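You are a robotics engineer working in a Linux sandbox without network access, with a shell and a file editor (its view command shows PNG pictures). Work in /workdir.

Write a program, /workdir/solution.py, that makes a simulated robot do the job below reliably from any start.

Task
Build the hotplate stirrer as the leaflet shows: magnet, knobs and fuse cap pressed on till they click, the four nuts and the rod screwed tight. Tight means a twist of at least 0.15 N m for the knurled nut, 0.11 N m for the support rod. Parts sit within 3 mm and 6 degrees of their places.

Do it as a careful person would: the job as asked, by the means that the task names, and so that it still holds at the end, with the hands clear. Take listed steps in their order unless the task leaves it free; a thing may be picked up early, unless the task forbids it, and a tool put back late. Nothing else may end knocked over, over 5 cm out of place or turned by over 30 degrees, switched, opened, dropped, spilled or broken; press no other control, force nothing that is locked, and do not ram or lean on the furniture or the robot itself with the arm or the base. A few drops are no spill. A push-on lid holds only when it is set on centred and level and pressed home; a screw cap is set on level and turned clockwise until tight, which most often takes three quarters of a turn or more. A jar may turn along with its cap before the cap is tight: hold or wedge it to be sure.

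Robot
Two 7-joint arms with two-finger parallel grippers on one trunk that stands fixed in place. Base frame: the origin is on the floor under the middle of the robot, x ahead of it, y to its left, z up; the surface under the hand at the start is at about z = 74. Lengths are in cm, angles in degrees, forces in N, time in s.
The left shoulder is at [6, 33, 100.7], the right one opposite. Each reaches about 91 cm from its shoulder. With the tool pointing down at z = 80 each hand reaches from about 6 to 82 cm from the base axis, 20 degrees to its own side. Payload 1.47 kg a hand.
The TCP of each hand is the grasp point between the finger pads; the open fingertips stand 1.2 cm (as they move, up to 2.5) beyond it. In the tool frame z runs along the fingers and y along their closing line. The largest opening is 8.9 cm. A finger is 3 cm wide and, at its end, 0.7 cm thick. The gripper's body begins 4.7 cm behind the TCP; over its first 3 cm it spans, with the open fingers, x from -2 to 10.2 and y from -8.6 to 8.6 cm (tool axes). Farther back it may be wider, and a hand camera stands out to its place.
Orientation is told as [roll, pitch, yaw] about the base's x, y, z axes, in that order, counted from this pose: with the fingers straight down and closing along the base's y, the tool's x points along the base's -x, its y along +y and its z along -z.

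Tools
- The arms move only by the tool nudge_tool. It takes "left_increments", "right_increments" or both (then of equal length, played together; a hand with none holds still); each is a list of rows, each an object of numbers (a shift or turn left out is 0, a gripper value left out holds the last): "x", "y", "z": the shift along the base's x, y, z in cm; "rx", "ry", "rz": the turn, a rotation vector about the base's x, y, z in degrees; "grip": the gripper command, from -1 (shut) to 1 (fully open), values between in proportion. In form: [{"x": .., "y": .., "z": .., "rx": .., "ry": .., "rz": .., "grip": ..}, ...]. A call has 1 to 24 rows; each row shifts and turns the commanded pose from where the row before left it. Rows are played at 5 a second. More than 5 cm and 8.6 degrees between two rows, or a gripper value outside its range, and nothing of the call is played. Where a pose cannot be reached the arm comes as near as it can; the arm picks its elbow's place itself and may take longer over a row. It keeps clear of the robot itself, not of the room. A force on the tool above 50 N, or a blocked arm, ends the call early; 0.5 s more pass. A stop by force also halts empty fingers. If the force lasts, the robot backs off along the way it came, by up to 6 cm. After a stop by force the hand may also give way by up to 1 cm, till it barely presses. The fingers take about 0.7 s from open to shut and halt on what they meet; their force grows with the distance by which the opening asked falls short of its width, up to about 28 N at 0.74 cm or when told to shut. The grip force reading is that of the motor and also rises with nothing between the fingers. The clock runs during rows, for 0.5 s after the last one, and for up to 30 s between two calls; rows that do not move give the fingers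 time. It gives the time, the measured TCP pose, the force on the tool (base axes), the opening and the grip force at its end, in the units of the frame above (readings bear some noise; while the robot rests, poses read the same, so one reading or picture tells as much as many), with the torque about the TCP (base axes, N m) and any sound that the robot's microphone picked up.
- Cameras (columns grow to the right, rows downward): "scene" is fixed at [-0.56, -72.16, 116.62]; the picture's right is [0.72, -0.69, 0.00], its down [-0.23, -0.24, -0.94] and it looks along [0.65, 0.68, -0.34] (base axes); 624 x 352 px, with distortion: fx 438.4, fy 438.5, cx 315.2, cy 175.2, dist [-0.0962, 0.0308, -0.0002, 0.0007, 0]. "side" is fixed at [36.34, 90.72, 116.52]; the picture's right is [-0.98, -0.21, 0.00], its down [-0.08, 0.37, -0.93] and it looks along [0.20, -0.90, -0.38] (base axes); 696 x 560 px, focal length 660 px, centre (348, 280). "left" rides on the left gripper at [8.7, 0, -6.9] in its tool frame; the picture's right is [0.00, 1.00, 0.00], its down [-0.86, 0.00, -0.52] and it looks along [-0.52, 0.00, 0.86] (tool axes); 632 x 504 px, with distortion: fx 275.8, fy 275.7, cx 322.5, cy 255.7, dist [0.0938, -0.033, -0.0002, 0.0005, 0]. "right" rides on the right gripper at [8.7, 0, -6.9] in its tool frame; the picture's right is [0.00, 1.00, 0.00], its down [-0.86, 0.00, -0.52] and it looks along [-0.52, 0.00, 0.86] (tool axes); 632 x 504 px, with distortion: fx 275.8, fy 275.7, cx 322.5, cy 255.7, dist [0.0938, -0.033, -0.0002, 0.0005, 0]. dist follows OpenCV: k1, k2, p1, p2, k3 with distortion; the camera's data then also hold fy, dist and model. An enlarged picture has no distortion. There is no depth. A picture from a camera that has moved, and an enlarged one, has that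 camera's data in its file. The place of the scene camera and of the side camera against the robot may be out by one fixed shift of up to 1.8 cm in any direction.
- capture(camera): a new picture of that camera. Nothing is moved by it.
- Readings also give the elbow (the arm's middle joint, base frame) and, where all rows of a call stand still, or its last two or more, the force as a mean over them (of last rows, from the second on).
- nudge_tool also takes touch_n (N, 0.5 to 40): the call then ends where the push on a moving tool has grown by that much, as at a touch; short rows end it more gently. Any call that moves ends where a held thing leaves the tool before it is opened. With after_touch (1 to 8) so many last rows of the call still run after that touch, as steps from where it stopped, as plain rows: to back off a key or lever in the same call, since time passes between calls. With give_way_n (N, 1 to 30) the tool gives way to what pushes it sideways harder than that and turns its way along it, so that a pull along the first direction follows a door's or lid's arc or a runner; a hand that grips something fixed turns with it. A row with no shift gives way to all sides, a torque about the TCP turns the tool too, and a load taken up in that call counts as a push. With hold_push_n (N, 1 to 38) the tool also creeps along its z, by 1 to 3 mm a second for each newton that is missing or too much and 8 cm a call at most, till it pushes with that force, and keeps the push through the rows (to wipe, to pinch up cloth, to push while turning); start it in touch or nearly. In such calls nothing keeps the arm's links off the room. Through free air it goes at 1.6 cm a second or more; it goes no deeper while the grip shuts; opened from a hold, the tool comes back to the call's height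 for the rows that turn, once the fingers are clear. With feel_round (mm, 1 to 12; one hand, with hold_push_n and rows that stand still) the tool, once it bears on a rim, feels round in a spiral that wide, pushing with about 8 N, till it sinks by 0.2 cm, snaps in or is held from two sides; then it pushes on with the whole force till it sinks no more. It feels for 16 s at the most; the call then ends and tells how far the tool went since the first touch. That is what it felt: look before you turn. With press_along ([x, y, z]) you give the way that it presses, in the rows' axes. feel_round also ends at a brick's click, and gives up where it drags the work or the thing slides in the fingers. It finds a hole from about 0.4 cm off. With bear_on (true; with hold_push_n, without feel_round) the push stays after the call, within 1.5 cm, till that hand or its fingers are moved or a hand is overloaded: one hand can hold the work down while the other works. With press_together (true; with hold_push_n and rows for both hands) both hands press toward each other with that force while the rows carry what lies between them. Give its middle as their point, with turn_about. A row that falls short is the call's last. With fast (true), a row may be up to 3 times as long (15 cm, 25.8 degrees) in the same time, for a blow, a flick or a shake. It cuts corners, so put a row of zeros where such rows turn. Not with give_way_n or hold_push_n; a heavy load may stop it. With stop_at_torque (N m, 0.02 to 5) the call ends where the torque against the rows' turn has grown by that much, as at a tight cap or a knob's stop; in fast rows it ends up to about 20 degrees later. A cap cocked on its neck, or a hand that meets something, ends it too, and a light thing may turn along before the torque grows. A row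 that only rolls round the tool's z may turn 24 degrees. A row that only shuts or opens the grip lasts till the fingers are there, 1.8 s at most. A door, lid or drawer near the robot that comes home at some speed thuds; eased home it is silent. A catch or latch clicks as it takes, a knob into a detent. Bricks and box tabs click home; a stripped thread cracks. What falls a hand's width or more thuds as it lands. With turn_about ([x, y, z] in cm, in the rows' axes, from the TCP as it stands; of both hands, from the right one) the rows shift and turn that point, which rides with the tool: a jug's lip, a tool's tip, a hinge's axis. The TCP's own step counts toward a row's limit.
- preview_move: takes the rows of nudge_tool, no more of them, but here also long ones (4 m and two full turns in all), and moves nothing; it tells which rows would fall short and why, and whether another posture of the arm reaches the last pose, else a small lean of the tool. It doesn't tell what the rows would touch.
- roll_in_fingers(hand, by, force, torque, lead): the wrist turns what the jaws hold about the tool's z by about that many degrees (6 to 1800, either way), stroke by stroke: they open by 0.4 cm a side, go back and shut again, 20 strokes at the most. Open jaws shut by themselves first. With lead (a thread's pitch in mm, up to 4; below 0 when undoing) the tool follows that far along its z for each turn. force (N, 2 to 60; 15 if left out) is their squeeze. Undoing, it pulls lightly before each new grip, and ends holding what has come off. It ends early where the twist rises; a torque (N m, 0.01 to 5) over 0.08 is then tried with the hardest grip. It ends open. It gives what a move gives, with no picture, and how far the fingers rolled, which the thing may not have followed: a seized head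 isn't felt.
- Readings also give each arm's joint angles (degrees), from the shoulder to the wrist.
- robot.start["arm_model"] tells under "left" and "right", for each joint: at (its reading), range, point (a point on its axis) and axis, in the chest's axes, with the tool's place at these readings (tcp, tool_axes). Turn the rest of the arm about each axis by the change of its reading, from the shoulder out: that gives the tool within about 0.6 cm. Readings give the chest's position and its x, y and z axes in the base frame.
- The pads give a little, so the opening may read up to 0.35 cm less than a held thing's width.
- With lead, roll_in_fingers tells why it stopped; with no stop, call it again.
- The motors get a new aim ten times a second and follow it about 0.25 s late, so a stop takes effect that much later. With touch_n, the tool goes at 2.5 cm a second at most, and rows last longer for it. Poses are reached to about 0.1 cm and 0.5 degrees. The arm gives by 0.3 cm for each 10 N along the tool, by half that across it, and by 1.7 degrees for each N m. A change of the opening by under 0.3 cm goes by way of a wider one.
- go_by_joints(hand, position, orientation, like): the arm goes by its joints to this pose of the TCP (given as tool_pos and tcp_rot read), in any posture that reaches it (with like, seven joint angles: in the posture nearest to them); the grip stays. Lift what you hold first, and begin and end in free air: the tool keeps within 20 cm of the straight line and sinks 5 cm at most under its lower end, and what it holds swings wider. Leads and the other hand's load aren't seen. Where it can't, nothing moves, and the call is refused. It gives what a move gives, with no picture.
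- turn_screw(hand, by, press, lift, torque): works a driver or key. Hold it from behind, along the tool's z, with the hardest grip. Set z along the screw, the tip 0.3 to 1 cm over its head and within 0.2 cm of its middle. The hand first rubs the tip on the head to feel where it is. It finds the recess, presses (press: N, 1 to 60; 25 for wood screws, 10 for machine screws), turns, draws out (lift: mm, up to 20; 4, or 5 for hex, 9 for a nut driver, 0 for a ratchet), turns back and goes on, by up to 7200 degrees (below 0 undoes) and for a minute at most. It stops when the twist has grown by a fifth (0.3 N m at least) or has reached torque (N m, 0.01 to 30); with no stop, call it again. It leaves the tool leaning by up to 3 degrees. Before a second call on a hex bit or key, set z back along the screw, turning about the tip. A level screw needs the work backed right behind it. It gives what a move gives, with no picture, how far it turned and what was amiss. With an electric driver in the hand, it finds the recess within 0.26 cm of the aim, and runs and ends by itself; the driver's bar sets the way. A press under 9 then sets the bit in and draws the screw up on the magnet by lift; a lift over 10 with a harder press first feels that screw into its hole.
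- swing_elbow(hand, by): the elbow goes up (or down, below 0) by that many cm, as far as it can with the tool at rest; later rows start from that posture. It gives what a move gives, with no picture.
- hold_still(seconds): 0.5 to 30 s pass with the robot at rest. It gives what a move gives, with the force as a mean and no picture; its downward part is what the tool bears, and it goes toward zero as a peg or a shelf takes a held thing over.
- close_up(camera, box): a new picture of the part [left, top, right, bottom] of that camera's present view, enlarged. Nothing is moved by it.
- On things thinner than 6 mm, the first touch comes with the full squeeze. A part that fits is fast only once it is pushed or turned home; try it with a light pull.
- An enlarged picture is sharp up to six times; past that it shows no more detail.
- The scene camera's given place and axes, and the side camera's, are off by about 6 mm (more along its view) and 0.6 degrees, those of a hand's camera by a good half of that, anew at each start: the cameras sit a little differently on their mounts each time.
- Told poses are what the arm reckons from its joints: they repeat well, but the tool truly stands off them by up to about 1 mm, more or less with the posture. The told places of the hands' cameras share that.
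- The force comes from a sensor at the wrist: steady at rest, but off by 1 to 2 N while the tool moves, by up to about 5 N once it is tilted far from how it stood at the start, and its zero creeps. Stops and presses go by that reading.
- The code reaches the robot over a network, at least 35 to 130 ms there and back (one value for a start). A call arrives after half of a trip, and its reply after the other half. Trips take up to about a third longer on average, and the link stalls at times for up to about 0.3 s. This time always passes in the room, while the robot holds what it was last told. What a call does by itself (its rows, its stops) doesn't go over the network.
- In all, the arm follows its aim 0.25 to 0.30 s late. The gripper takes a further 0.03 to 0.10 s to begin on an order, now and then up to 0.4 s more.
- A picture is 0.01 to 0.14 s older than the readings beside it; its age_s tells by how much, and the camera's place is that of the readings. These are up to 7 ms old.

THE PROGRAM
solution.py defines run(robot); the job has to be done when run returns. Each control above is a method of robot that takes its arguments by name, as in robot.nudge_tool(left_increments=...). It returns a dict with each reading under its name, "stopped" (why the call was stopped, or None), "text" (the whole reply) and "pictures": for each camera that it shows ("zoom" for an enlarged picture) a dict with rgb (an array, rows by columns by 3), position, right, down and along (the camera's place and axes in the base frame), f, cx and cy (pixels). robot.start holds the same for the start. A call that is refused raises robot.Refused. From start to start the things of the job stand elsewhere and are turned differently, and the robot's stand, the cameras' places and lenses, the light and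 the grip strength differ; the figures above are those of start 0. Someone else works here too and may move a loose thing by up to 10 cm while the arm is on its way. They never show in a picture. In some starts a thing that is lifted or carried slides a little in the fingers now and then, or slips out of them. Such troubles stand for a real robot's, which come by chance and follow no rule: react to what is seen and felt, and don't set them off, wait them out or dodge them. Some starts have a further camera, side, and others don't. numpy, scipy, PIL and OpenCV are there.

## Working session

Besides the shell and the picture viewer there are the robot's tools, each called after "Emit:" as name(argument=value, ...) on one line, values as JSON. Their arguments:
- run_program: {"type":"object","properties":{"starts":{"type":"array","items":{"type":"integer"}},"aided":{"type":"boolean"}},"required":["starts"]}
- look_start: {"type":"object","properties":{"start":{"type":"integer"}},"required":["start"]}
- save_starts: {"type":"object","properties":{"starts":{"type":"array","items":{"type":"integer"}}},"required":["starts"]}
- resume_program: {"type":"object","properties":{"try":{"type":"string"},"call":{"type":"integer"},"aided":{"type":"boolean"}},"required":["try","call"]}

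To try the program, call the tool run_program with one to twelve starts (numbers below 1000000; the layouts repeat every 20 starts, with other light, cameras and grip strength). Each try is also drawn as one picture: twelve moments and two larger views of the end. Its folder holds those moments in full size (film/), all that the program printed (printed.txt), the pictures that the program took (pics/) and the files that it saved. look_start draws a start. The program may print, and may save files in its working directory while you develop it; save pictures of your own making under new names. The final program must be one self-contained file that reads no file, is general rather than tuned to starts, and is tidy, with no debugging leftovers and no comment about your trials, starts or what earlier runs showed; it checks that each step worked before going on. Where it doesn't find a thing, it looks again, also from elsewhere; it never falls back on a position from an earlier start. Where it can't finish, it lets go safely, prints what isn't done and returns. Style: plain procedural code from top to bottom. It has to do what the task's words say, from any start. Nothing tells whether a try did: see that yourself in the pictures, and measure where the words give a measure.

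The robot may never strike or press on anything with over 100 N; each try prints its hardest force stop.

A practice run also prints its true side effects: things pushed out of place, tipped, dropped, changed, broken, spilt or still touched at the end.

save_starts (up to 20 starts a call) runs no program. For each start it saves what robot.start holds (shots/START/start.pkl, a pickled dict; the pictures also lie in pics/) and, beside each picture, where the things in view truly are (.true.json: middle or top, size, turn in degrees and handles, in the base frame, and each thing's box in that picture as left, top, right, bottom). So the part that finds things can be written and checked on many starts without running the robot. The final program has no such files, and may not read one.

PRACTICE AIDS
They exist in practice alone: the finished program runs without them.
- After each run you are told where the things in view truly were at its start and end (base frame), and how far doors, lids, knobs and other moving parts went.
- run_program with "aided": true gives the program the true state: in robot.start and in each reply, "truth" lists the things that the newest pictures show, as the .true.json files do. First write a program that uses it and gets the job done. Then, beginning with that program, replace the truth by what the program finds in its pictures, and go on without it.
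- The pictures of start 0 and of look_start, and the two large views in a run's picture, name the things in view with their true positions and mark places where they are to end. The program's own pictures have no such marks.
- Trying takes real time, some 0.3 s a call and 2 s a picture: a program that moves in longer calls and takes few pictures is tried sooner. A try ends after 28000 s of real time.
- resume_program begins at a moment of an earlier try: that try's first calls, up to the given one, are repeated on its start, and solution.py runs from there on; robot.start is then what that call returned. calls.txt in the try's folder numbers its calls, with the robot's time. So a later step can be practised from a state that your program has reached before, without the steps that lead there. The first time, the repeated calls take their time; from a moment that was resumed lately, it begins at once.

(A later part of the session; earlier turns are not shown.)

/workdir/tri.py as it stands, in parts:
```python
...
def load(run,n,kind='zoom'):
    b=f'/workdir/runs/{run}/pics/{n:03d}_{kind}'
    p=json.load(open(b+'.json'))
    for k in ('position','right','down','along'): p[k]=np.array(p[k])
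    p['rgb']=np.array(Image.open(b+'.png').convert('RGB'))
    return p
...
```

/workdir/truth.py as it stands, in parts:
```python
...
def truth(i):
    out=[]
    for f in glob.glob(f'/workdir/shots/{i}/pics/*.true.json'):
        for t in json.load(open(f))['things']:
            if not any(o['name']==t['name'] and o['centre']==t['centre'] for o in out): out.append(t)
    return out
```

```bash
cd /workdir; cat t_find.py t_find2.py truth.py; cat devlib.py; cat protolib.py; ls runs | tail -30; ls tmp | head -80
```

```text
import sys,time
from ds import *; from bundle import *
np.set_printoptions(precision=2,suppress=True,linewidth=200)
V=load_src('10_','20_','30_'); globals().update({k:v for k,v in V.items() if not k.startswith('__')})
import ds, pickle
def mounts(s):
    st=pickle.load(open(f'shots/{s}/start.pkl','rb')); out={}
    for p in get(s,'fingers'):
        h=p['hand']; v=make_view(p); v['camera']=np.linalg.inv(pose_of(st[h+'_tool_pos'],rot(*st[h+'_tcp_rot'])))@make_view(st['pictures'][h])['camera']
        out[h]=camera_error(v,p['width'])[0]
    return out
try: MM=pickle.load(open('tmp/mm.pkl','rb'))
except Exception: MM={s:mounts(s) for s in STARTS}; pickle.dump(MM,open('tmp/mm.pkl','wb'))
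def view(p):
    v=make_view(p,MM[p['start']][p['hand']]); sh=finger_shape(p['width']); sh['blocks']+=[(-3,3,-4.6,4.6,-12,-4.7)]
    v['hidden_by']=[(sh,pose_of(p['pos'],p['R']))]; v['hand']=p['hand']; return v
def overviews(s):
    vs=[view(p) for p in get(s,('over1','over2'))]
    for h in ('left','right'):
        t=table_tint([v for v in vs if v['hand']==h])
        for v in vs:
            if v['hand']==h: sort_colours(v,t)
    return vs
PAL=dict(table=(90,80,50),mat=(50,60,90),paper=(170,170,170),white=(255,255,255),black=(200,0,200),red=(255,0,0),blue=(0,90,255),gold=(255,210,0),green=(0,255,0),teal=(0,160,150))
def paint(v):
    im=np.zeros_like(v['rgb'])
    for k,c in PAL.items(): im[v['masks'][k]>0]=c
    return im
if __name__=='__main__':
    ims=[]
    for s in (0,7,10,13):
        vs=overviews(s); ims+=[paint(vs[i]) for i in (1,2,3)]
    sheet(ims,cols=3,scale=.85,flip=False)
from t_find import *
NAME={'housing':'hotplate housing','top':'white top plate','board':'circuit board','panel':'control panel','motor':'stirrer motor','magnet':'ring magnet','red knob':'red knob','blue knob':'blue knob','cap':'fuse cap','spacer':'ceramic spacer','nut':'nut','shield':'heat shield','heater':'heater plate','fuse':'fuse','rod':'rod'}
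def world(s,vs,T,verbose=True):
    th=find_furniture(vs,chart_of(vs)); hb=[v['hidden_by'][:1] for v in vs]
    if len(th)<5: print('FURN',[t['kind'] for t in th])
    for k in ('housing','top','shield','heater','rod','fuse','board','panel','magnet','motor','red knob','blue knob','nut','cap','spacer'):
        t0=time.time(); R=sightings(vs,k,th); tt=[t for t in T if t['name']==NAME[k]]; o=[]; hit=set()
        for m,p in R:
            c=middle_of(k,p); d=[gap(c,t['centre']) for t in tt]
            if d and min(d)<2:
                t=tt[int(np.argmin(d))]; hit.add(id(t)); e=wrapped(heading(p[:3,0])-t['yaw']-90,SYMMETRY[k]) if k in SYMMETRY else 0
                o.append('%.2f/%.1f'%(m,min(d))+('/YAW%.0f'%e if abs(e)>2 else '')+('/DZ%.1f'%(c[2]-t['centre'][2]) if k in SYMMETRY and abs(c[2]-t['centre'][2])>.4 else ''))
            else: o.append('%.2f'%m+('' if k in('nut','rod') and len(o)<4 else '?(%.0f,%.0f)'%tuple(c[:2])))
        o+=['MISS(%.0f,%.0f)'%tuple(t['centre'][:2]) for t in tt if id(t) not in hit]
        if verbose: print(k[:4]+':',' '.join(o[:9]),end=' | ')
        th+=[dict(kind=k,pose=p) for m,p in R[:4 if k in REVERSIBLE else 1]]
    if verbose: print()
    return th
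if __name__=='__main__':
  W={}
  for s in list(map(int,sys.argv[1:])) or STARTS:
    t0=time.time(); print('start',s,end=' '); W[s]=world(s,overviews(s),truth(s)); print('  %.0fs'%(time.time()-t0))
  pickle.dump(W,open('tmp/world_%d.pkl'%s,'wb'))
import json,glob,pickle
def truth(i):
    out=[]
    for f in glob.glob(f'/workdir/shots/{i}/pics/*.true.json'):
        for t in json.load(open(f))['things']:
            if not any(o['name']==t['name'] and o['centre']==t['centre'] for o in out): out.append(t)
    return out
import numpy as np, cv2, pickle, time
from scipy.spatial.transform import Rotation as Rot
R0 = np.diag([-1., 1., -1.])
def rot(roll=0, pitch=0, yaw=0):
    return Rot.from_euler('xyz', [roll, pitch, yaw], degrees=True).as_matrix() @ R0
S = {}
def upd(r):
    for k, v in r.items():
        if k.startswith(('left', 'right', 'time')): S[k] = v
    return r
def pose(h):
    return np.array(S[h+'_tool_pos']), rot(*S[h+'_tcp_rot'])
def rows_to(h, p, R, step=4.5, ang=8.):
    p0, Ra = pose(h)
    d = np.array(p, float) - p0
    w = Rot.from_matrix(R @ Ra.T).as_rotvec(degrees=True)
    n = int(max(1, np.ceil(np.linalg.norm(d)/step), np.ceil(np.linalg.norm(w)/ang)))
    return [dict(zip(('x','y','z','rx','ry','rz'), map(float, np.r_[d, w]/n))) for _ in range(n)]
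def move(robot, h, p, R=None, grip=None, step=4.5, ang=8., **kw):
    if R is None: R = pose(h)[1]
    rows = rows_to(h, p, R, step, ang)
    if grip is not None: rows[0]['grip'] = grip
    for i in range(0, len(rows), 24):
        r = upd(robot.nudge_tool(**{h+'_increments': rows[i:i+24]}, **kw))
        if r['stopped']: print('STOP', r['stopped']); break
    return r
def project(pic, P):
    P = np.atleast_2d(P) - pic['position']
    x = P @ pic['right'] / (P @ pic['along']); y = P @ pic['down'] / (P @ pic['along'])
    if 'dist' in pic:
        k = pic['dist']; r2 = x*x + y*y; s = 1 + k[0]*r2 + k[1]*r2*r2
        x, y = x*s, y*s
    return np.c_[pic['f']*x + pic['cx'], pic['f']*y + pic['cy']]
CAM = np.array([8.7, 0, -6.9]); AL = np.array([-0.517, 0, 0.856])
def viewpose(P, R, dist):
    return np.array(P) - dist*(R @ AL) - R @ CAM
def campic(h):
    p, R = pose(h)
    return dict(position=p + R @ CAM, right=R[:,1], down=R @ np.array([-0.856,0,-0.517]), along=R @ AL, f=275.8, cx=322.5, cy=255.7, dist=[0.0938,-0.033])
def zoom(robot, h, P, rad):
    c = campic(h); u = project(c, P)[0]
    s = max(42, 275.8*rad/((np.array(P)-c['position']) @ c['along']))
    box = [int(u[0]-s*1.254), int(u[1]-s), int(u[0]+s*1.254), int(u[1]+s)]
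    box = [max(0,box[0]), max(0,box[1]), min(632,box[2]), min(504,box[3])]
    return robot.close_up(camera=h, box=box)['pictures']['zoom']
T0=time.time()
def show(tag,h,r):
    print(tag, r.get('time_s'), round(time.time()-T0), r[h+'_tool_pos'], r[h+'_tcp_rot'], 'F', r.get(h+'_mean force',r[h+'_ft_force']), r[h+'_torque'], 'w', r[h+'_width'], r[h+'_finger_force'], [round(v) for v in r[h+'_joint angles']], (r['stopped'] or '')[:60], [l for l in r['text'].split('\n') if not l.startswith(('left','right','time','chest','stopped'))])
def side(th,hd):
    h=np.array([np.cos(np.radians(hd)),np.sin(np.radians(hd)),0]); t=np.radians(th)
    z=h*np.cos(t)-np.array([0,0,np.sin(t)]); x=np.array([h[1],-h[0],0])
    return np.c_[x,np.cross(z,x),z],h
def euler(R): return Rot.from_matrix(R@R0).as_euler('xyz',degrees=True).tolist()
SC=dict(position=np.array([36.34,90.72,116.52]),right=np.array([-0.9769,-0.2137,0]),down=np.array([-0.081,0.3702,-0.9254]),along=np.array([0.1977,-0.904,-0.379]),f=659.7,cx=348,cy=280)
def sz(robot,P,s,names=()):
    u=project(SC,P)[0]; r=robot.close_up(camera='side',box=[max(0,int(u[0]-s*1.24)),max(0,int(u[1]-s)),min(696,int(u[0]+s*1.24)),min(560,int(u[1]+s))])
    print([(t['name'],t['centre'],t['yaw'],t['tilt']) for t in r.get('truth',[]) if t['name'] in names])
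LOG=[]
def G(w): return float(np.clip(w/4.44-1,-1,1))
def tipl(w): return float(np.interp(w,[0,1.79,3.56,5.29,7.08,8.88],[2.5,2.54,2.45,2.24,1.83,1.23]))
def brief(tag,h,r):
    ex=[l[:150] for l in r['text'].split('\n') if not l.startswith(('left','right','time','chest','stopped'))]
    print(tag,r.get('time_s'),r[h+'_tool_pos'],r[h+'_tcp_rot'],'F',r.get(h+'_mean force',r[h+'_ft_force']),'w',r[h+'_width'],(r['stopped'] or '')[:70],ex)
def nud(robot,h,rows,**kw): return upd(robot.nudge_tool(**{h+'_increments':rows},**kw))
def snap(robot,h,tag,P=None,rad=3,box=None):
    z=robot.close_up(camera=h,box=box) if box else None
    if z is None:
        c=campic(h); u=project(c,P)[0]; s=min(250,max(42,275.8*rad/((np.array(P)-c['position'])@c['along'])))
        u=np.clip(u,[s*1.254,s],[632-s*1.254,504-s]); z=robot.close_up(camera=h,box=[u[0]-s*1.254+.01,u[1]-s+.01,u[0]+s*1.254-.01,u[1]+s-.01])
    LOG.append(dict(tag=tag,hand=h,pos=S[h+'_tool_pos'],rot=S[h+'_tcp_rot'],width=S[h+'_width'],truth=z.get('truth')))
    pickle.dump(LOG,open('log.pkl','wb'))
    return z.get('truth',[])
def tp(T,*names): print('   T',[(t['name'][-7:],t['centre'],t['yaw'],t['tilt']) for t in T if t['name'] in names])
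def settle(robot,h,p,R):
    for k in range(3):
        p0,Ra=pose(h)
        if np.linalg.norm(p0-p)<.06 and np.degrees(Rot.from_matrix(R@Ra.T).magnitude())<.5: break
        move(robot,h,p,R)
def travel(robot,h,p,R,top,grip=None):
    p0=pose(h)[0]
    if top-p0[2]>1: move(robot,h,[p0[0],p0[1],top])
    move(robot,h,[p[0],p[1],max(top,p[2])],R,grip=grip); move(robot,h,p,R)
def pick(robot,h,xy,tipz,w,yaw,top=93):
    R=rot(0,0,yaw); p=np.array([xy[0],xy[1],tipz+tipl(w)])
    travel(robot,h,p+[0,0,2],R,top,G(w+1.6)); move(robot,h,p,R); settle(robot,h,p,R)
    r=nud(robot,h,[dict(grip=-1)]); brief('grip',h,r)
    return pose(h)[0]
def insert(robot,h,tag,xy,z,yaw,depth,push=8,top=93,feel=True,rad=3):
    R=rot(0,0,yaw); p=np.array([xy[0],xy[1],z+.8])
    travel(robot,h,p,R,top); settle(robot,h,p,R)
    T=snap(robot,h,'hover '+tag,p-[0,0,3.6],rad); tp(T,tag)
    n=int(np.ceil((depth+1.3)/.25)); r=nud(robot,h,[dict(z=-(depth+1.3)/min(n,24))]*min(n,24),touch_n=4); brief('touch',h,r)
    if feel and pose(h)[0][2]>z-.25:
        r=nud(robot,h,[{}]*3,hold_push_n=push,feel_round=4); brief('feel',h,r)
    else:
        r=nud(robot,h,[{}]*5,hold_push_n=push); brief('push',h,r)
    T=snap(robot,h,'in '+tag,pose(h)[0]-[0,0,3],rad); tp(T,tag)
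def release(robot,h,tag,up=5,rad=3,more=1.2):
    p=pose(h)[0]; r=nud(robot,h,[dict(grip=G(S[h+'_width']+more))]); r2=move(robot,h,p+[0,0,up]); brief('rel',h,r2)
    T=snap(robot,h,'after '+tag,p-[0,0,3],rad); tp(T,tag,'hotplate housing'); return T
def press(robot,h,tag,xy,z,f=35):
    move(robot,h,[xy[0],xy[1],z+2.5+1],grip=-1); nud(robot,h,[dict(grip=-1)])
    r=nud(robot,h,[dict(z=-.15)]*16,touch_n=4); brief('ptouch',h,r)
    for ff in (12,20,28,f):
        r=nud(robot,h,[{}]*4,hold_push_n=ff); brief('press%d'%ff,h,r)
    p=pose(h)[0]; move(robot,h,p+[0,0,5],grip=0); tp(snap(robot,h,'pressed '+tag,p-[0,0,3],3),tag)
H0=np.array([55.9,2.0])
def drag(robot,dx):
    h='right'; R=rot(0,0,-90); p=np.array([55.9-5.1,2,79.8])
    travel(robot,h,p,R,93,G(3.1)); nud(robot,h,[dict(grip=-1)]); move(robot,h,p+[dx-.15,0,0],R,step=.6)
    nud(robot,h,[dict(grip=G(3))]); move(robot,h,p+[dx,0,14],R)
    T=snap(robot,h,'housing',[52,2,78],14); t=[t for t in T if t['name']=='hotplate housing'][0]; print(t)
    a=np.radians(t['yaw']+90); c=np.array(t['centre'][:2]); M=np.array([[np.cos(a),-np.sin(a)],[np.sin(a),np.cos(a)]])
    return (lambda u,v: c+M@[u,v]), np.degrees(a)
def ins2(robot,h,tag,xy,z,yaw,depth,push=8,top=93,rad=3,feel=3):
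    R=rot(0,0,yaw); p=np.array([xy[0],xy[1],z+.5])
    travel(robot,h,p,R,top); settle(robot,h,p,R)
    T=snap(robot,h,'hover '+tag,p-[0,0,3.6],rad); tp(T,tag)
    n=int(np.ceil((depth+.8)/.12)); r=nud(robot,h,[dict(z=-(depth+.8)/min(n,24))]*min(n,24),touch_n=2.5); brief('touch',h,r)
    if feel and pose(h)[0][2]>z-.25:
        r=nud(robot,h,[{}]*3,hold_push_n=push,feel_round=feel); brief('feel',h,r)
    else:
        r=nud(robot,h,[{}]*5,hold_push_n=push); brief('push',h,r)
    T=snap(robot,h,'in '+tag,pose(h)[0]-[0,0,3],rad); tp(T,tag)
def screw(robot,h,tag,by,torque,lead,force=15,n=3):
    for k in range(n):
        r=upd(robot.roll_in_fingers(hand=h,by=by,force=force,torque=torque,lead=lead)); brief('roll',h,r); print('   ',r['stopped'])
        tp(snap(robot,h,'roll '+tag,pose(h)[0]-[0,0,2.5],3),tag)
002_start0
003_start0
004_start0
005_start0
006_start0
006_start20
007_start0
008_start0
008_start1
008_start10
008_start11
008_start13
008_start14
008_start15
008_start16
008_start2
008_start4
008_start7
008_start8
009_start0
010_start0
011_start0
013_start20
013_start40
013_start60
014_start40
015_start60
a.txt
b.txt
m.png
m0.png
m1.png
m2.png
mm.pkl
world_16.pkl
world_8.pkl
```

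View /workdir/start0/pics/000_side.png

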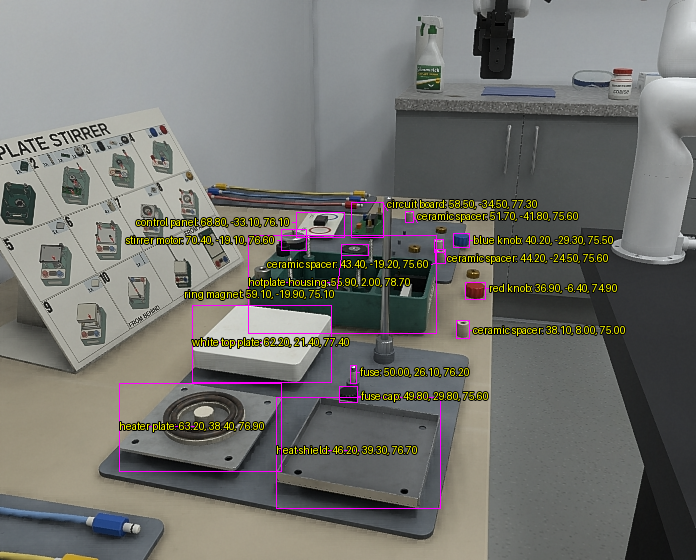

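```bash
cd /workdir; python3 -c "
from truth import truth
ab={'hotplate housing':'H','white top plate':'top','circuit board':'brd','control panel':'pan','stirrer motor':'mot','ring magnet':'mag','red knob':'red','blue knob':'blu','fuse cap':'cap','ceramic spacer':'sp','heat shield':'shd','heater plate':'htr','fuse':'fus'}
for i in range(20):
    T=truth(i); o=[]
    for k in ab:
        for t in T:
            if t['name']==k:
                c=t['centre']; s='%s(%.0f,%.0f'%(ab[k],c[0],c[1])
                if ab[k] in('H','brd','pan','top'): s+=';%.0f'%((t['yaw']+270)%360-180)
                if abs(t.get('tilt',0))>3: s+=';T%.0f'%t['tilt']
                o.append(s+')')
    print(i,' '.join(o))
print(set(t['name'] for i in range(20) for t in truth(i)))
print(truth(0)[0])
"; cat runs/015_start60/calls.txt | head -20; cat solution.py | tail -50
```

```text
0 H(56,2;0) top(62,21;-3) brd(58,-34;-2) pan(69,-33;4) mot(70,-19) mag(59,-20) red(37,-6) blu(40,-29) cap(50,30) sp(38,8) sp(52,-42) sp(44,-24) sp(43,-19) shd(46,39) htr(63,38) fus(50,26)
1 H(63,8;-4) top(69,27;1) brd(45,-14;89) pan(70,-30;0) mot(74,-7) mag(88,-31) red(45,-22) blu(45,5) cap(42,31) sp(54,-30) sp(77,-19;T90) sp(55,-10) sp(71,-15) shd(52,44) htr(69,44) fus(56,31)
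2 H(58,2;-2) top(67,24;2) brd(62,-34;0) pan(72,-34;0) mot(78,-15;T12) mag(74,-22) red(42,-34;T15) blu(84,-31) cap(89,28) sp(44,-15) sp(53,-39) sp(44,-24) sp(58,-14) shd(49,40) htr(66,41) fus(54,27)
3 H(51,13;1) top(60,34;1) brd(48,-17;73) pan(66,-26;-85;T8) mot(73,-16) mag(40,-10) red(44,-3) blu(59,-2) cap(37,28) sp(50,-1) sp(65,-7) sp(32,-29;T90) sp(31,-3) shd(42,50) htr(59,51) fus(47,37)
4 H(46,-3;0) top(55,16;1) brd(45,-48;-50;T7) pan(65,-37;128;T6) mot(56,-20) mag(59,-26) red(46,-16) blu(28,-23;T23) cap(27,-6) sp(33,-38) sp(49,-39) sp(29,-33) sp(63,-18;T90) shd(38,33) htr(55,34) fus(42,20)
5 H(57,2;6) top(65,23;1) brd(53,-43;77;T7) pan(72,-32;169;T10) mot(56,-14) mag(65,-21) red(36,-27) blu(44,-30) cap(39,24;T22) sp(36,-8) sp(40,-14) sp(71,-16) sp(58,-27) shd(48,39) htr(65,40) fus(53,26)
6 H(61,7;-2) top(70,28;2) brd(66,-31;-24) pan(81,-28;-151) mot(67,-14) mag(57,-18) red(41,-9) blu(66,-6) cap(42,38) sp(78,7) sp(49,-8) sp(54,-32) sp(51,-24) shd(53,45) htr(70,45) fus(58,32)
7 H(67,-7;1) top(71,12;2) brd(67,-51;-177;T9) pan(83,-46;158;T4) mot(76,-24) mag(72,-31) red(48,-44;T20) blu(59,-50) cap(50,-12) sp(52,-22) sp(83,-32;T90) sp(78,-32) sp(56,-19) shd(54,29) htr(71,29) fus(59,16)
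8 H(58,3;6) top(74,22;0) brd(67,-41;18;T8) pan(86,-32;-12;T4) mot(67,-17) mag(76,-17) red(83,-17;T15) blu(49,-33) cap(47,28;T89) sp(75,8) sp(78,-26) sp(57,-24) sp(46,-18) shd(56,38) htr(74,38) fus(61,26)
9 H(56,3;3) top(65,23;5) brd(52,-37;-83;T4) pan(67,-34;0) mot(77,-26) mag(72,-15;T12) red(39,5) blu(62,-16) cap(46,21) sp(66,-12) sp(54,-19) sp(40,-13) sp(47,-28) shd(46,38) htr(63,40) fus(52,26)
10 H(55,-8;1) top(64,10;0) brd(62,-45;44) pan(76,-41;169;T4) mot(42,-24) mag(64,-23) red(36,-7) blu(36,-49) cap(47,38) sp(53,-28) sp(37,-1) sp(51,-22) sp(73,-30;T90) shd(47,28) htr(64,27) fus(52,14)
11 H(53,8;3) top(58,26;0) brd(47,-38;-80) pan(63,-26;13) mot(38,-10) mag(76,-30) red(31,-10) blu(36,-0) cap(73,42) sp(38,-34) sp(34,-15) sp(59,-15) sp(32,-25;T90) shd(42,44) htr(58,44) fus(46,30)
12 H(46,-2;1) top(54,16;0) brd(46,-42;171) pan(60,-34;47;T9) mot(56,-16) mag(61,-46) red(63,-8) blu(62,-21;T15) cap(63,21) sp(43,-26) sp(32,-30) sp(31,-25) sp(30,-21) shd(36,34) htr(54,34) fus(41,20)
13 H(62,-2;-176) top(74,18;4) brd(67,-38;0) pan(77,-38;0) mot(81,3) mag(60,-22) red(74,-19) blu(51,-36) cap(64,14) sp(54,-41) sp(92,-35) sp(61,-14) sp(80,-22) shd(55,34) htr(72,35) fus(61,21)
14 H(54,-3;0) top(64,16;0) brd(57,-38;0) pan(66,-42;-172;T8) mot(56,-15) mag(40,-39) red(48,-26) blu(65,-14;T22) cap(36,11) sp(66,-25) sp(73,1) sp(50,-15) sp(44,-47) shd(46,34) htr(64,34) fus(51,20)
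15 H(62,3;-2) top(68,22;1) brd(42,-22;-178;T8) pan(80,-38;81;T6) mot(63,-12) mag(42,-4) red(55,-9;T18) blu(42,-38;T14) cap(40,6) sp(44,2) sp(74,-22) sp(42,-10;T90) sp(51,-40) shd(51,39) htr(68,39) fus(56,26)
16 H(60,4;2) top(68,22;0) brd(56,-43;-118;T6) pan(72,-34;0) mot(77,-13;T15) mag(51,-20) red(67,-15) blu(91,-24) cap(41,25) sp(42,-34) sp(42,-14) sp(44,-29) sp(80,-27) shd(52,38) htr(68,38) fus(56,26)
17 H(58,-7;-3) top(63,12;-1) brd(52,-43;-81) pan(72,-44;23;T9) mot(46,-27) mag(66,-32) red(54,-20) blu(47,-53;T18) cap(35,-12) sp(36,-2) sp(36,-31) sp(53,-34) sp(48,-19) shd(46,30) htr(64,29) fus(51,17)
18 H(61,2;5) top(66,21;-1) brd(47,-41;83) pan(65,-35;-4;T8) mot(66,-16) mag(75,-26) red(41,-33) blu(47,-31) cap(43,27) sp(43,-9) sp(56,-36) sp(74,-41) sp(42,-15) shd(50,38) htr(67,38) fus(54,25)
19 H(59,2;-5) top(70,21;-2) brd(56,-28;120;T10) pan(72,-34;0) mot(44,-26) mag(56,-39) red(84,-32) blu(43,-16;T22) cap(41,20) sp(43,6) sp(79,-16) sp(79,-43) sp(79,-20) shd(53,39) htr(70,38) fus(57,26)
{'blue knob', 'fuse', 'control panel', 'hotplate housing', 'heat shield', 'heater plate', 'stirrer motor', 'circuit board', 'white top plate', 'ring magnet', 'ceramic spacer', 'fuse cap', 'red knob'}
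{'name': 'hotplate housing', 'centre': [55.9, 2.0, 78.7], 'size': [15.6, 25.7, 9.4], 'yaw': -90.0, 'tilt': 0, 'foot_top_z': [74.0, 83.3], 'box': [248, 235, 436, 333]}
1 3.1 s nudge_tool
2 4.5 s nudge_tool
3 5.7 s nudge_tool
4 7.8 s nudge_tool
5 9.2 s nudge_tool
6 10.0 s nudge_tool
7 10.1 s close_up
8 13.3 s nudge_tool
9 16.3 s nudge_tool
10 18.7 s nudge_tool
11 19.5 s nudge_tool
12 20.5 s nudge_tool
13 22.7 s nudge_tool
14 25.1 s nudge_tool
15 26.5 s nudge_tool
16 27.3 s nudge_tool
17 28.1 s nudge_tool
18 29.1 s nudge_tool
19 29.1 s close_up
20 34.7 s nudge_tool
    p=pose(h)[0]; r=nud(robot,h,[dict(grip=G(S[h+'_width']+more))]); r2=move(robot,h,p+[0,0,up]); brief('rel',h,r2)
    T=snap(robot,h,'after '+tag,p-[0,0,3],rad); tp(T,tag,'hotplate housing'); return T
def press(robot,h,tag,xy,z,f=35):
    move(robot,h,[xy[0],xy[1],z+2.5+1],grip=-1); nud(robot,h,[dict(grip=-1)])
    r=nud(robot,h,[dict(z=-.15)]*16,touch_n=4); brief('ptouch',h,r)
    for ff in (12,20,28,f):
        r=nud(robot,h,[{}]*4,hold_push_n=ff); brief('press%d'%ff,h,r)
    p=pose(h)[0]; move(robot,h,p+[0,0,5],grip=0); tp(snap(robot,h,'pressed '+tag,p-[0,0,3],3),tag)
H0=np.array([55.9,2.0])
def drag(robot,dx):
    h='right'; R=rot(0,0,-90); p=np.array([55.9-5.1,2,79.8])
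    travel(robot,h,p,R,93,G(3.1)); nud(robot,h,[dict(grip=-1)]); move(robot,h,p+[dx-.15,0,0],R,step=.6)
    nud(robot,h,[dict(grip=G(3))]); move(robot,h,p+[dx,0,14],R)
    T=snap(robot,h,'housing',[52,2,78],14); t=[t for t in T if t['name']=='hotplate housing'][0]; print(t)
    a=np.radians(t['yaw']+90); c=np.array(t['centre'][:2]); M=np.array([[np.cos(a),-np.sin(a)],[np.sin(a),np.cos(a)]])
    return (lambda u,v: c+M@[u,v]), np.degrees(a)
def ins2(robot,h,tag,xy,z,yaw,depth,push=8,top=93,rad=3,feel=3):
    R=rot(0,0,yaw); p=np.array([xy[0],xy[1],z+.5])
    travel(robot,h,p,R,top); settle(robot,h,p,R)
    T=snap(robot,h,'hover '+tag,p-[0,0,3.6],rad); tp(T,tag)
    n=int(np.ceil((depth+.8)/.12)); r=nud(robot,h,[dict(z=-(depth+.8)/min(n,24))]*min(n,24),touch_n=2.5); brief('touch',h,r)
    if feel and pose(h)[0][2]>z-.25:
        r=nud(robot,h,[{}]*3,hold_push_n=push,feel_round=feel); brief('feel',h,r)
    else:
        r=nud(robot,h,[{}]*5,hold_push_n=push); brief('push',h,r)
    T=snap(robot,h,'in '+tag,pose(h)[0]-[0,0,3],rad); tp(T,tag)
def screw(robot,h,tag,by,torque,lead,force=15,n=3):
    for k in range(n):
        r=upd(robot.roll_in_fingers(hand=h,by=by,force=force,torque=torque,lead=lead)); brief('roll',h,r); print('   ',r['stopped'])
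        tp(snap(robot,h,'roll '+tag,pose(h)[0]-[0,0,2.5],3),tag)
def run(robot):
    upd(robot.start); r=upd(robot.hold_still(seconds=.5))
    if S['left_tool_pos'][1]<20:
        h='left'; b=[64.2,6.8]; show('now',h,r); snap(robot,h,'rod',[*b,81.5],2)
        for k in range(3):
            r=upd(robot.roll_in_fingers(hand=h,by=720,force=15,torque=.14,lead=1.25)); show('roll',h,r); snap(robot,h,'rod',[*b,81.5],2)
            if r['stopped']: break
        return
    h='right'; show('now',h,r); print(r['right_elbow'])
    r=move(robot,h,[50.85,6.6,92],rot()); show('mv',h,r); print(r['right_elbow'])
    print(robot.preview_move(right_increments=[{'y':5}])['text'])
    r=upd(robot.go_by_joints(hand=h,position=[50.85,6.6,92],orientation=[0,0,0],like=[100,-41,-40,100,-25,90,-120])); show('gbj',h,r)
    ins2(robot,h,'knurled nut',(50.85,6.6),83.4+.15+2.54,0,1.0,push=4,top=90,feel=0)
    t=S['time_s']
    for k in range(9):
        n=12 if k else 5
        r=nud(robot,h,[dict(rz=-24,z=-.1*24/360)]*n,stop_at_torque=.08); show('fwd',h,r)
        if r['stopped']: break
        r=nud(robot,h,[dict(grip=G(3))]+[dict(rz=24)]*(12 if k else 7)+[dict(grip=G(1.75))]); show('back',h,r)
    r=upd(robot.roll_in_fingers(hand=h,by=720,force=15,torque=.2,lead=1.0)); show('roll',h,r); snap(robot,h,'nut',pose(h)[0]-[0,0,2.5],3)
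```

```bash
cd /workdir; grep -h -o "heard[^']*" runs/*/printed.txt | sort | uniq -c; grep -h -i "slip\|left the\|leaves" runs/*/printed.txt | head; tail -30 runs/007_start0/printed.txt | cut -c1-330
```

```text
      1 heard: pop
      4 heard: snap
STOP stopped in row 6 (left hand): the held thing left the tool; the commanded pose is now the measured one
lift 50.8 134 [55.71, 28.56, 83.29] [-82.7, 0.1, 42.1] F [1.2, 1.2, 1.6] [0.13, 0.22, -0.29] w 0.0 22.6 [77.6, -107.2, -118.6, 139.1, -61.9, 6.2, -151.4] stopped in row 6 (left hand): the held thing left the tool; the commanded pose is now the measured one ['the left forearm leant on something, up to 6 N', 'stops so far: 1']
gbj 41.3 94 [53.97, 29.95, 102.52] [-58.2, 0.1, 52.2] F [1.1, 0.4, 0.3] [-0.02, 0.16, -0.15] w 3.68 0.0 [109, 36, -128, 143, 96, 67, 163]  []
pre 42.9 97 [54.33, 29.52, 82.51] [-57.9, -0.1, 51.7] F [0.9, 1.0, 0.6] [-0.05, 0.16, -0.17] w 3.68 0.1 [60, 27, -69, 145, 120, 63, 129]  []
pre2 46.3 103 [54.33, 29.51, 78.5] [-57.8, -0.1, 51.9] F [0.8, 0.9, 0.8] [-0.03, 0.17, -0.18] w 3.68 0.0 [53, 35, -61, 144, 127, 69, 126]  []
in 48.8 109 [56.3, 28.06, 78.42] [-58.3, 0.0, 51.9] F [1.0, 0.9, -0.4] [-0.04, 0.16, -0.19] w 3.73 0.4 [53, 37, -58, 141, 129, 67, 128]  []
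[('white top plate', [62.6, 21.1, 77.4], -94.0, 0)]
tilt 52.3 123 [55.58, 28.68, 80.66] [-77.7, 0.2, 52.4] F [1.9, 0.6, 0.0] [0.03, 0.21, -0.28] w 3.73 0.2 [40, 40, -52, 146, 138, 93, 117]  []
[('white top plate', [62.8, 20.9, 78.1], -94.0, 10)]
grip 54.9 133 [55.59, 28.71, 80.72] [-77.7, 0.3, 52.4] F [1.12, 1.12, 0.57] [0.01, 0.17, -0.26] w 2.39 27.4 [40, 40, -52, 146, 138, 93, 117]  []
[('white top plate', [62.9, 20.7, 78.3], -94.0, 13)]
lift 57.6 141 [55.41, 28.56, 87.16] [-89.9, -0.1, 51.6] F [1.6, 0.9, -1.7] [0.32, 0.41, -0.28] w 2.39 27.4 [38, 34, -53, 149, 137, 103, 115]  []
hold 61.1 149 [55.42, 28.55, 87.16] [-89.9, -0.1, 51.6] F [1.52, 1.05, -1.77] [0.32, 0.41, -0.3] w 2.39 27.3 [38, 34, -53, 148, 137, 103, 115]  []
[('white top plate', [62.9, 20.3, 87.0], -94.0, 1)]
up 64.1 158 [55.63, 28.61, 103.29] [-110.2, 0.0, 52.4] F [1.3, 1.2, -1.8] [0.36, 0.31, -0.25] w 2.39 27.9 [44, 11, -62, 151, 134, 102, 115]  []
[('white top plate', [62.8, 20.8, 107.0], -95.0, 20)]
hold 70.8 175 [55.75, 28.55, 103.28] [-110.2, 0.0, 52.4] F [1.08, 1.03, -1.53] [0.4, 0.37, -0.26] w 2.39 27.7 [44, 11, -62, 151, 134, 102, 115]  []
```

```bash
cd /workdir; python3 -c "
import pickle
for s in (0,5,13):
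    st=pickle.load(open(f'shots/{s}/start.pkl','rb')); print({k:(v if not isinstance(v,dict) else list(v)) for k,v in st.items() if k!='text'} if s==0 else (st['left_tool_pos'],st['left_tcp_rot'],st['right_tool_pos'],st['right_tcp_rot'],st['left_joint angles'],st['right_joint angles'],st['chest position']))
print({k:v for k,v in st['pictures']['left'].items() if k!='rgb'})
"; cat runs/015_start60/printed.txt | cut -c1-260 | head -40; ls runs/015_start60; grep -h "press\|feel" runs/013_start*/printed.txt | cut -c1-330 | head -12
```

```text
{'stopped': None, 'time_s': 0.0, 'left_tool_pos': [36.47, 14.29, 110.62], 'left_tcp_rot': [0.0, 0.1, 0.1], 'left_ft_force': [0.0, 0.0, 0.0], 'left_torque': [0.0, 0.0, 0.0], 'left_width': 8.88, 'left_finger_force': 0.0, 'left_joint angles': [60.6, -25.0, -22.0, 116.2, -9.1, 87.3, -139.1], 'left_elbow': [3.81, 40.91, 129.31], 'right_tool_pos': [38.58, -25.52, 110.47], 'right_tcp_rot': [0.0, 0.0, 0.1], 'right_ft_force': [0.0, 0.0, 0.0], 'right_torque': [0.0, 0.0, 0.0], 'right_width': 8.88, 'right_finger_force': 0.1, 'right_joint angles': [75.6, -41.6, -40.5, 118.6, -25.6, 94.9, -139.3], 'right_elbow': [5.2, -49.8, 125.3], 'chest position': [-0.01, -0.0, 100.7], 'chest axes': [[1.0, 0.0004, 0.0], [-0.0004, 1.0, 0.0], [0.0, 0.0, 1.0]], 'pictures': ['scene', 'right', 'left', 'side'], 'arm_model': ['left', 'right']}
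([42.94, 17.37, 101.15], [0.0, 0.0, 0.1], [42.69, -17.9, 104.3], [0.0, -0.1, -0.1], [39.0, -15.1, -14.4, 124.7, -4.0, 69.9, -153.5], [83.7, -27.5, -49.9, 120.0, -21.1, 79.2, -138.6], [0.01, -0.01, 100.71])
([42.97, 17.05, 105.94], [0.0, 0.0, 0.0], [41.88, -19.72, 101.04], [0.0, 0.0, 0.0], [52.3, -16.6, -25.0, 117.0, -7.0, 78.2, -150.3], [65.7, -24.3, -38.9, 127.8, -15.8, 72.2, -145.7], [-0.01, -0.02, 100.7])
{'position': array([ 34.31,  17.08, 112.76]), 'right': array([9.e-04, 1.e+00, 5.e-04]), 'down': array([ 0.8559, -0.0011,  0.5171]), 'along': array([ 5.171e-01,  1.000e-04, -8.559e-01]), 'f': 275.8, 'cx': 322.5, 'cy': 255.7, 'fy': 275.7, 'dist': array([ 0.0938, -0.033 , -0.0002,  0.0005,  0.    ]), 'model': 'radial', 'age_s': 0.029}
now 344.7 816 [48.48, -23.3, 90.0] [0.2, 0.4, 0.0] F [0.39, 0.11, 0.06] [-0.02, 0.06, 0.0] w 2.16 27.7 [101, 32, -95, 128, 37, 62, 164]  []
[8.21, -17.09, 125.69]
mv 347.4 821 [50.53, 0.95, 91.68] [-0.2, -0.3, 0.3] F [0.6, 0.4, 0.3] [-0.05, 0.11, 0.0] w 2.16 28.1 [90, 90, -113, 94, 88, 113, 175]  []
[10.78, -3.71, 102.79]
right hand would fall short: row 1 (row 1: joint 7 at its end (1 is at the shoulder); short by 4.8 cm and 0.0 degrees; another posture of the arm reaches the last pose)
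gbj 355.2 834 [50.8, 6.56, 92.05] [0.0, 0.2, -0.2] F [0.3, -0.1, 0.1] [0.02, 0.07, -0.01] w 2.16 27.8 [38, 27, 5, 88, -2, 65, -137]  []
   T []
touch 360.5 [50.88, 6.63, 85.7] [0.0, -0.3, 0.3] F [0.6, 0.4, 0.4] w 2.16 stopped in row 10 (right hand): the force on the tool changed by as mu []
push 362.3 [50.88, 6.63, 85.7] [0.0, -0.3, 0.2] F [-0.87, -1.0, 3.45] w 2.16  []
   T []
fwd 364.4 863 [50.71, 6.51, 85.61] [-0.2, -0.3, -120.1] F [-4.5, -4.3, 5.6] [-0.1, 0.19, 0.02] w 2.05 27.8 [54, 32, -15, 93, 9, 57, -24]  []
back 368.3 871 [50.84, 6.67, 85.49] [-0.1, 0.0, 48.3] F [-1.7, 1.3, 0.6] [-0.01, 0.08, 0.0] w 2.16 12.9 [19, 34, 28, 93, -18, 58, -176]  []
fwd 371.9 886 [50.86, 6.54, 85.36] [0.0, -0.2, 119.8] F [-1.7, -1.5, 0.9] [0.02, 0.11, 0.01] w 2.05 11.0 [59, 33, -22, 93, 14, 56, 93]  []
back 376.2 893 [50.86, 6.69, 85.31] [-0.1, 0.0, 48.0] F [-1.7, 1.8, 1.0] [-0.06, 0.11, -0.02] w 2.19 16.5 [18, 35, 29, 93, -19, 58, -175]  []
fwd 380.1 909 [50.85, 6.55, 85.22] [0.0, 0.0, 119.9] F [-1.8, -1.5, 0.6] [-0.07, 0.09, 0.0] w 2.05 11.2 [59, 33, -22, 93, 14, 56, 93]  []
back 384.3 917 [50.86, 6.71, 85.18] [-0.3, 0.2, 48.0] F [-1.6, 0.7, 1.2] [-0.01, 0.05, 0.01] w 2.19 16.2 [18, 35, 29, 92, -19, 58, -174]  []
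fwd 387.8 931 [50.85, 6.53, 85.06] [0.0, -0.2, 119.8] F [-2.5, -1.7, 0.7] [-0.05, 0.06, 0.02] w 2.05 11.3 [60, 33, -23, 93, 15, 56, 92]  []
back 392.1 939 [50.85, 6.68, 85.11] [0.1, -0.2, 48.1] F [-1.7, 1.1, 0.9] [0.0, 0.05, 0.01] w 2.19 16.1 [18, 35, 29, 93, -19, 57, -175]  []
fwd 395.2 951 [50.82, 6.62, 85.0] [-0.1, -0.1, 119.6] F [-3.7, -1.0, 0.8] [0.0, 0.16, 0.01] w 2.05 12.7 [60, 33, -23, 94, 15, 56, 92]  []
back 399.8 963 [50.82, 6.69, 84.95] [-0.1, -0.1, 48.0] F [-1.6, 1.1, 0.6] [-0.07, 0.05, 0.02] w 2.19 15.0 [18, 35, 28, 93, -19, 57, -175]  []
fwd 403.2 981 [50.82, 6.58, 84.84] [0.0, -0.2, 119.7] F [-3.5, -1.6, 1.1] [-0.01, 0.03, 0.01] w 2.05 12.6 [59, 33, -21, 94, 14, 56, 93]  []
back 407.2 992 [50.81, 6.66, 84.88] [-0.1, 0.0, 48.4] F [-1.5, 0.8, 0.6] [-0.04, 0.05, 0.02] w 2.19 15.4 [18, 35, 29, 93, -19, 57, -175]  []
fwd 409.3 1005 [50.83, 6.44, 84.89] [-0.1, 0.0, -80.7] F [-0.5, 0.8, 0.8] [-0.03, 0.04, -0.01] w 2.05 12.0 [35, 32, 7, 94, -5, 55, -55] stopped in row 6 (right hand): the torque grew by the amount []
roll 457.1 1257 [50.83, 6.66, 84.85] [0.1, 0.0, -162.3] F [0.17, 0.21, 0.63] [-0.02, 0.01, 0.01] w 3.16 0.2 [38, 32, 4, 94, -2, 55, 25] the twist at the wrist rose to the torque asked for ['fingers rolled: 602.0', 'strokes: 6']
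calls.txt
film
film.png
log.pkl
pics
printed.txt
solution.py
feel 33.9 [64.19, -3.08, 84.62] [0.1, -0.1, -30.0] F [-0.95, -0.11, 1.86] w 0.64 stopped in row 3 (left hand): it sank and bears again, or is held from ['the left tool went since the first touch: [-0.08, -0.06, -2.07]']
feel 58.7 [64.23, -3.16, 84.54] [0.1, -0.7, -29.5] F [-2.77, 0.25, 7.18] w 2.0 stopped in row 3 (left hand): it sank and bears again, or is held from ['the left tool went since the first touch: [-0.14, -0.08, -0.58]', 'heard: snap']
feel 83.7 [43.81, 1.97, 81.12] [-0.2, -0.3, -90.2] F [-1.43, -1.01, 4.56] w 1.79 stopped in row 3 (right hand): it sank and bears again, or is held fro ['the right tool went since the first touch: [-0.12, -0.02, -0.68]']
feel 151.3 [43.25, -2.68, 83.07] [0.0, 0.0, -89.8] F [-1.44, -1.17, 5.33] w 2.83 stopped in row 3 (right hand): it sank and bears again, or is held fro ['the right tool went since the first touch: [0.05, 0.06, -0.07]', 'heard: snap', 'stops so far: 3, the hardest at 73 N']
```

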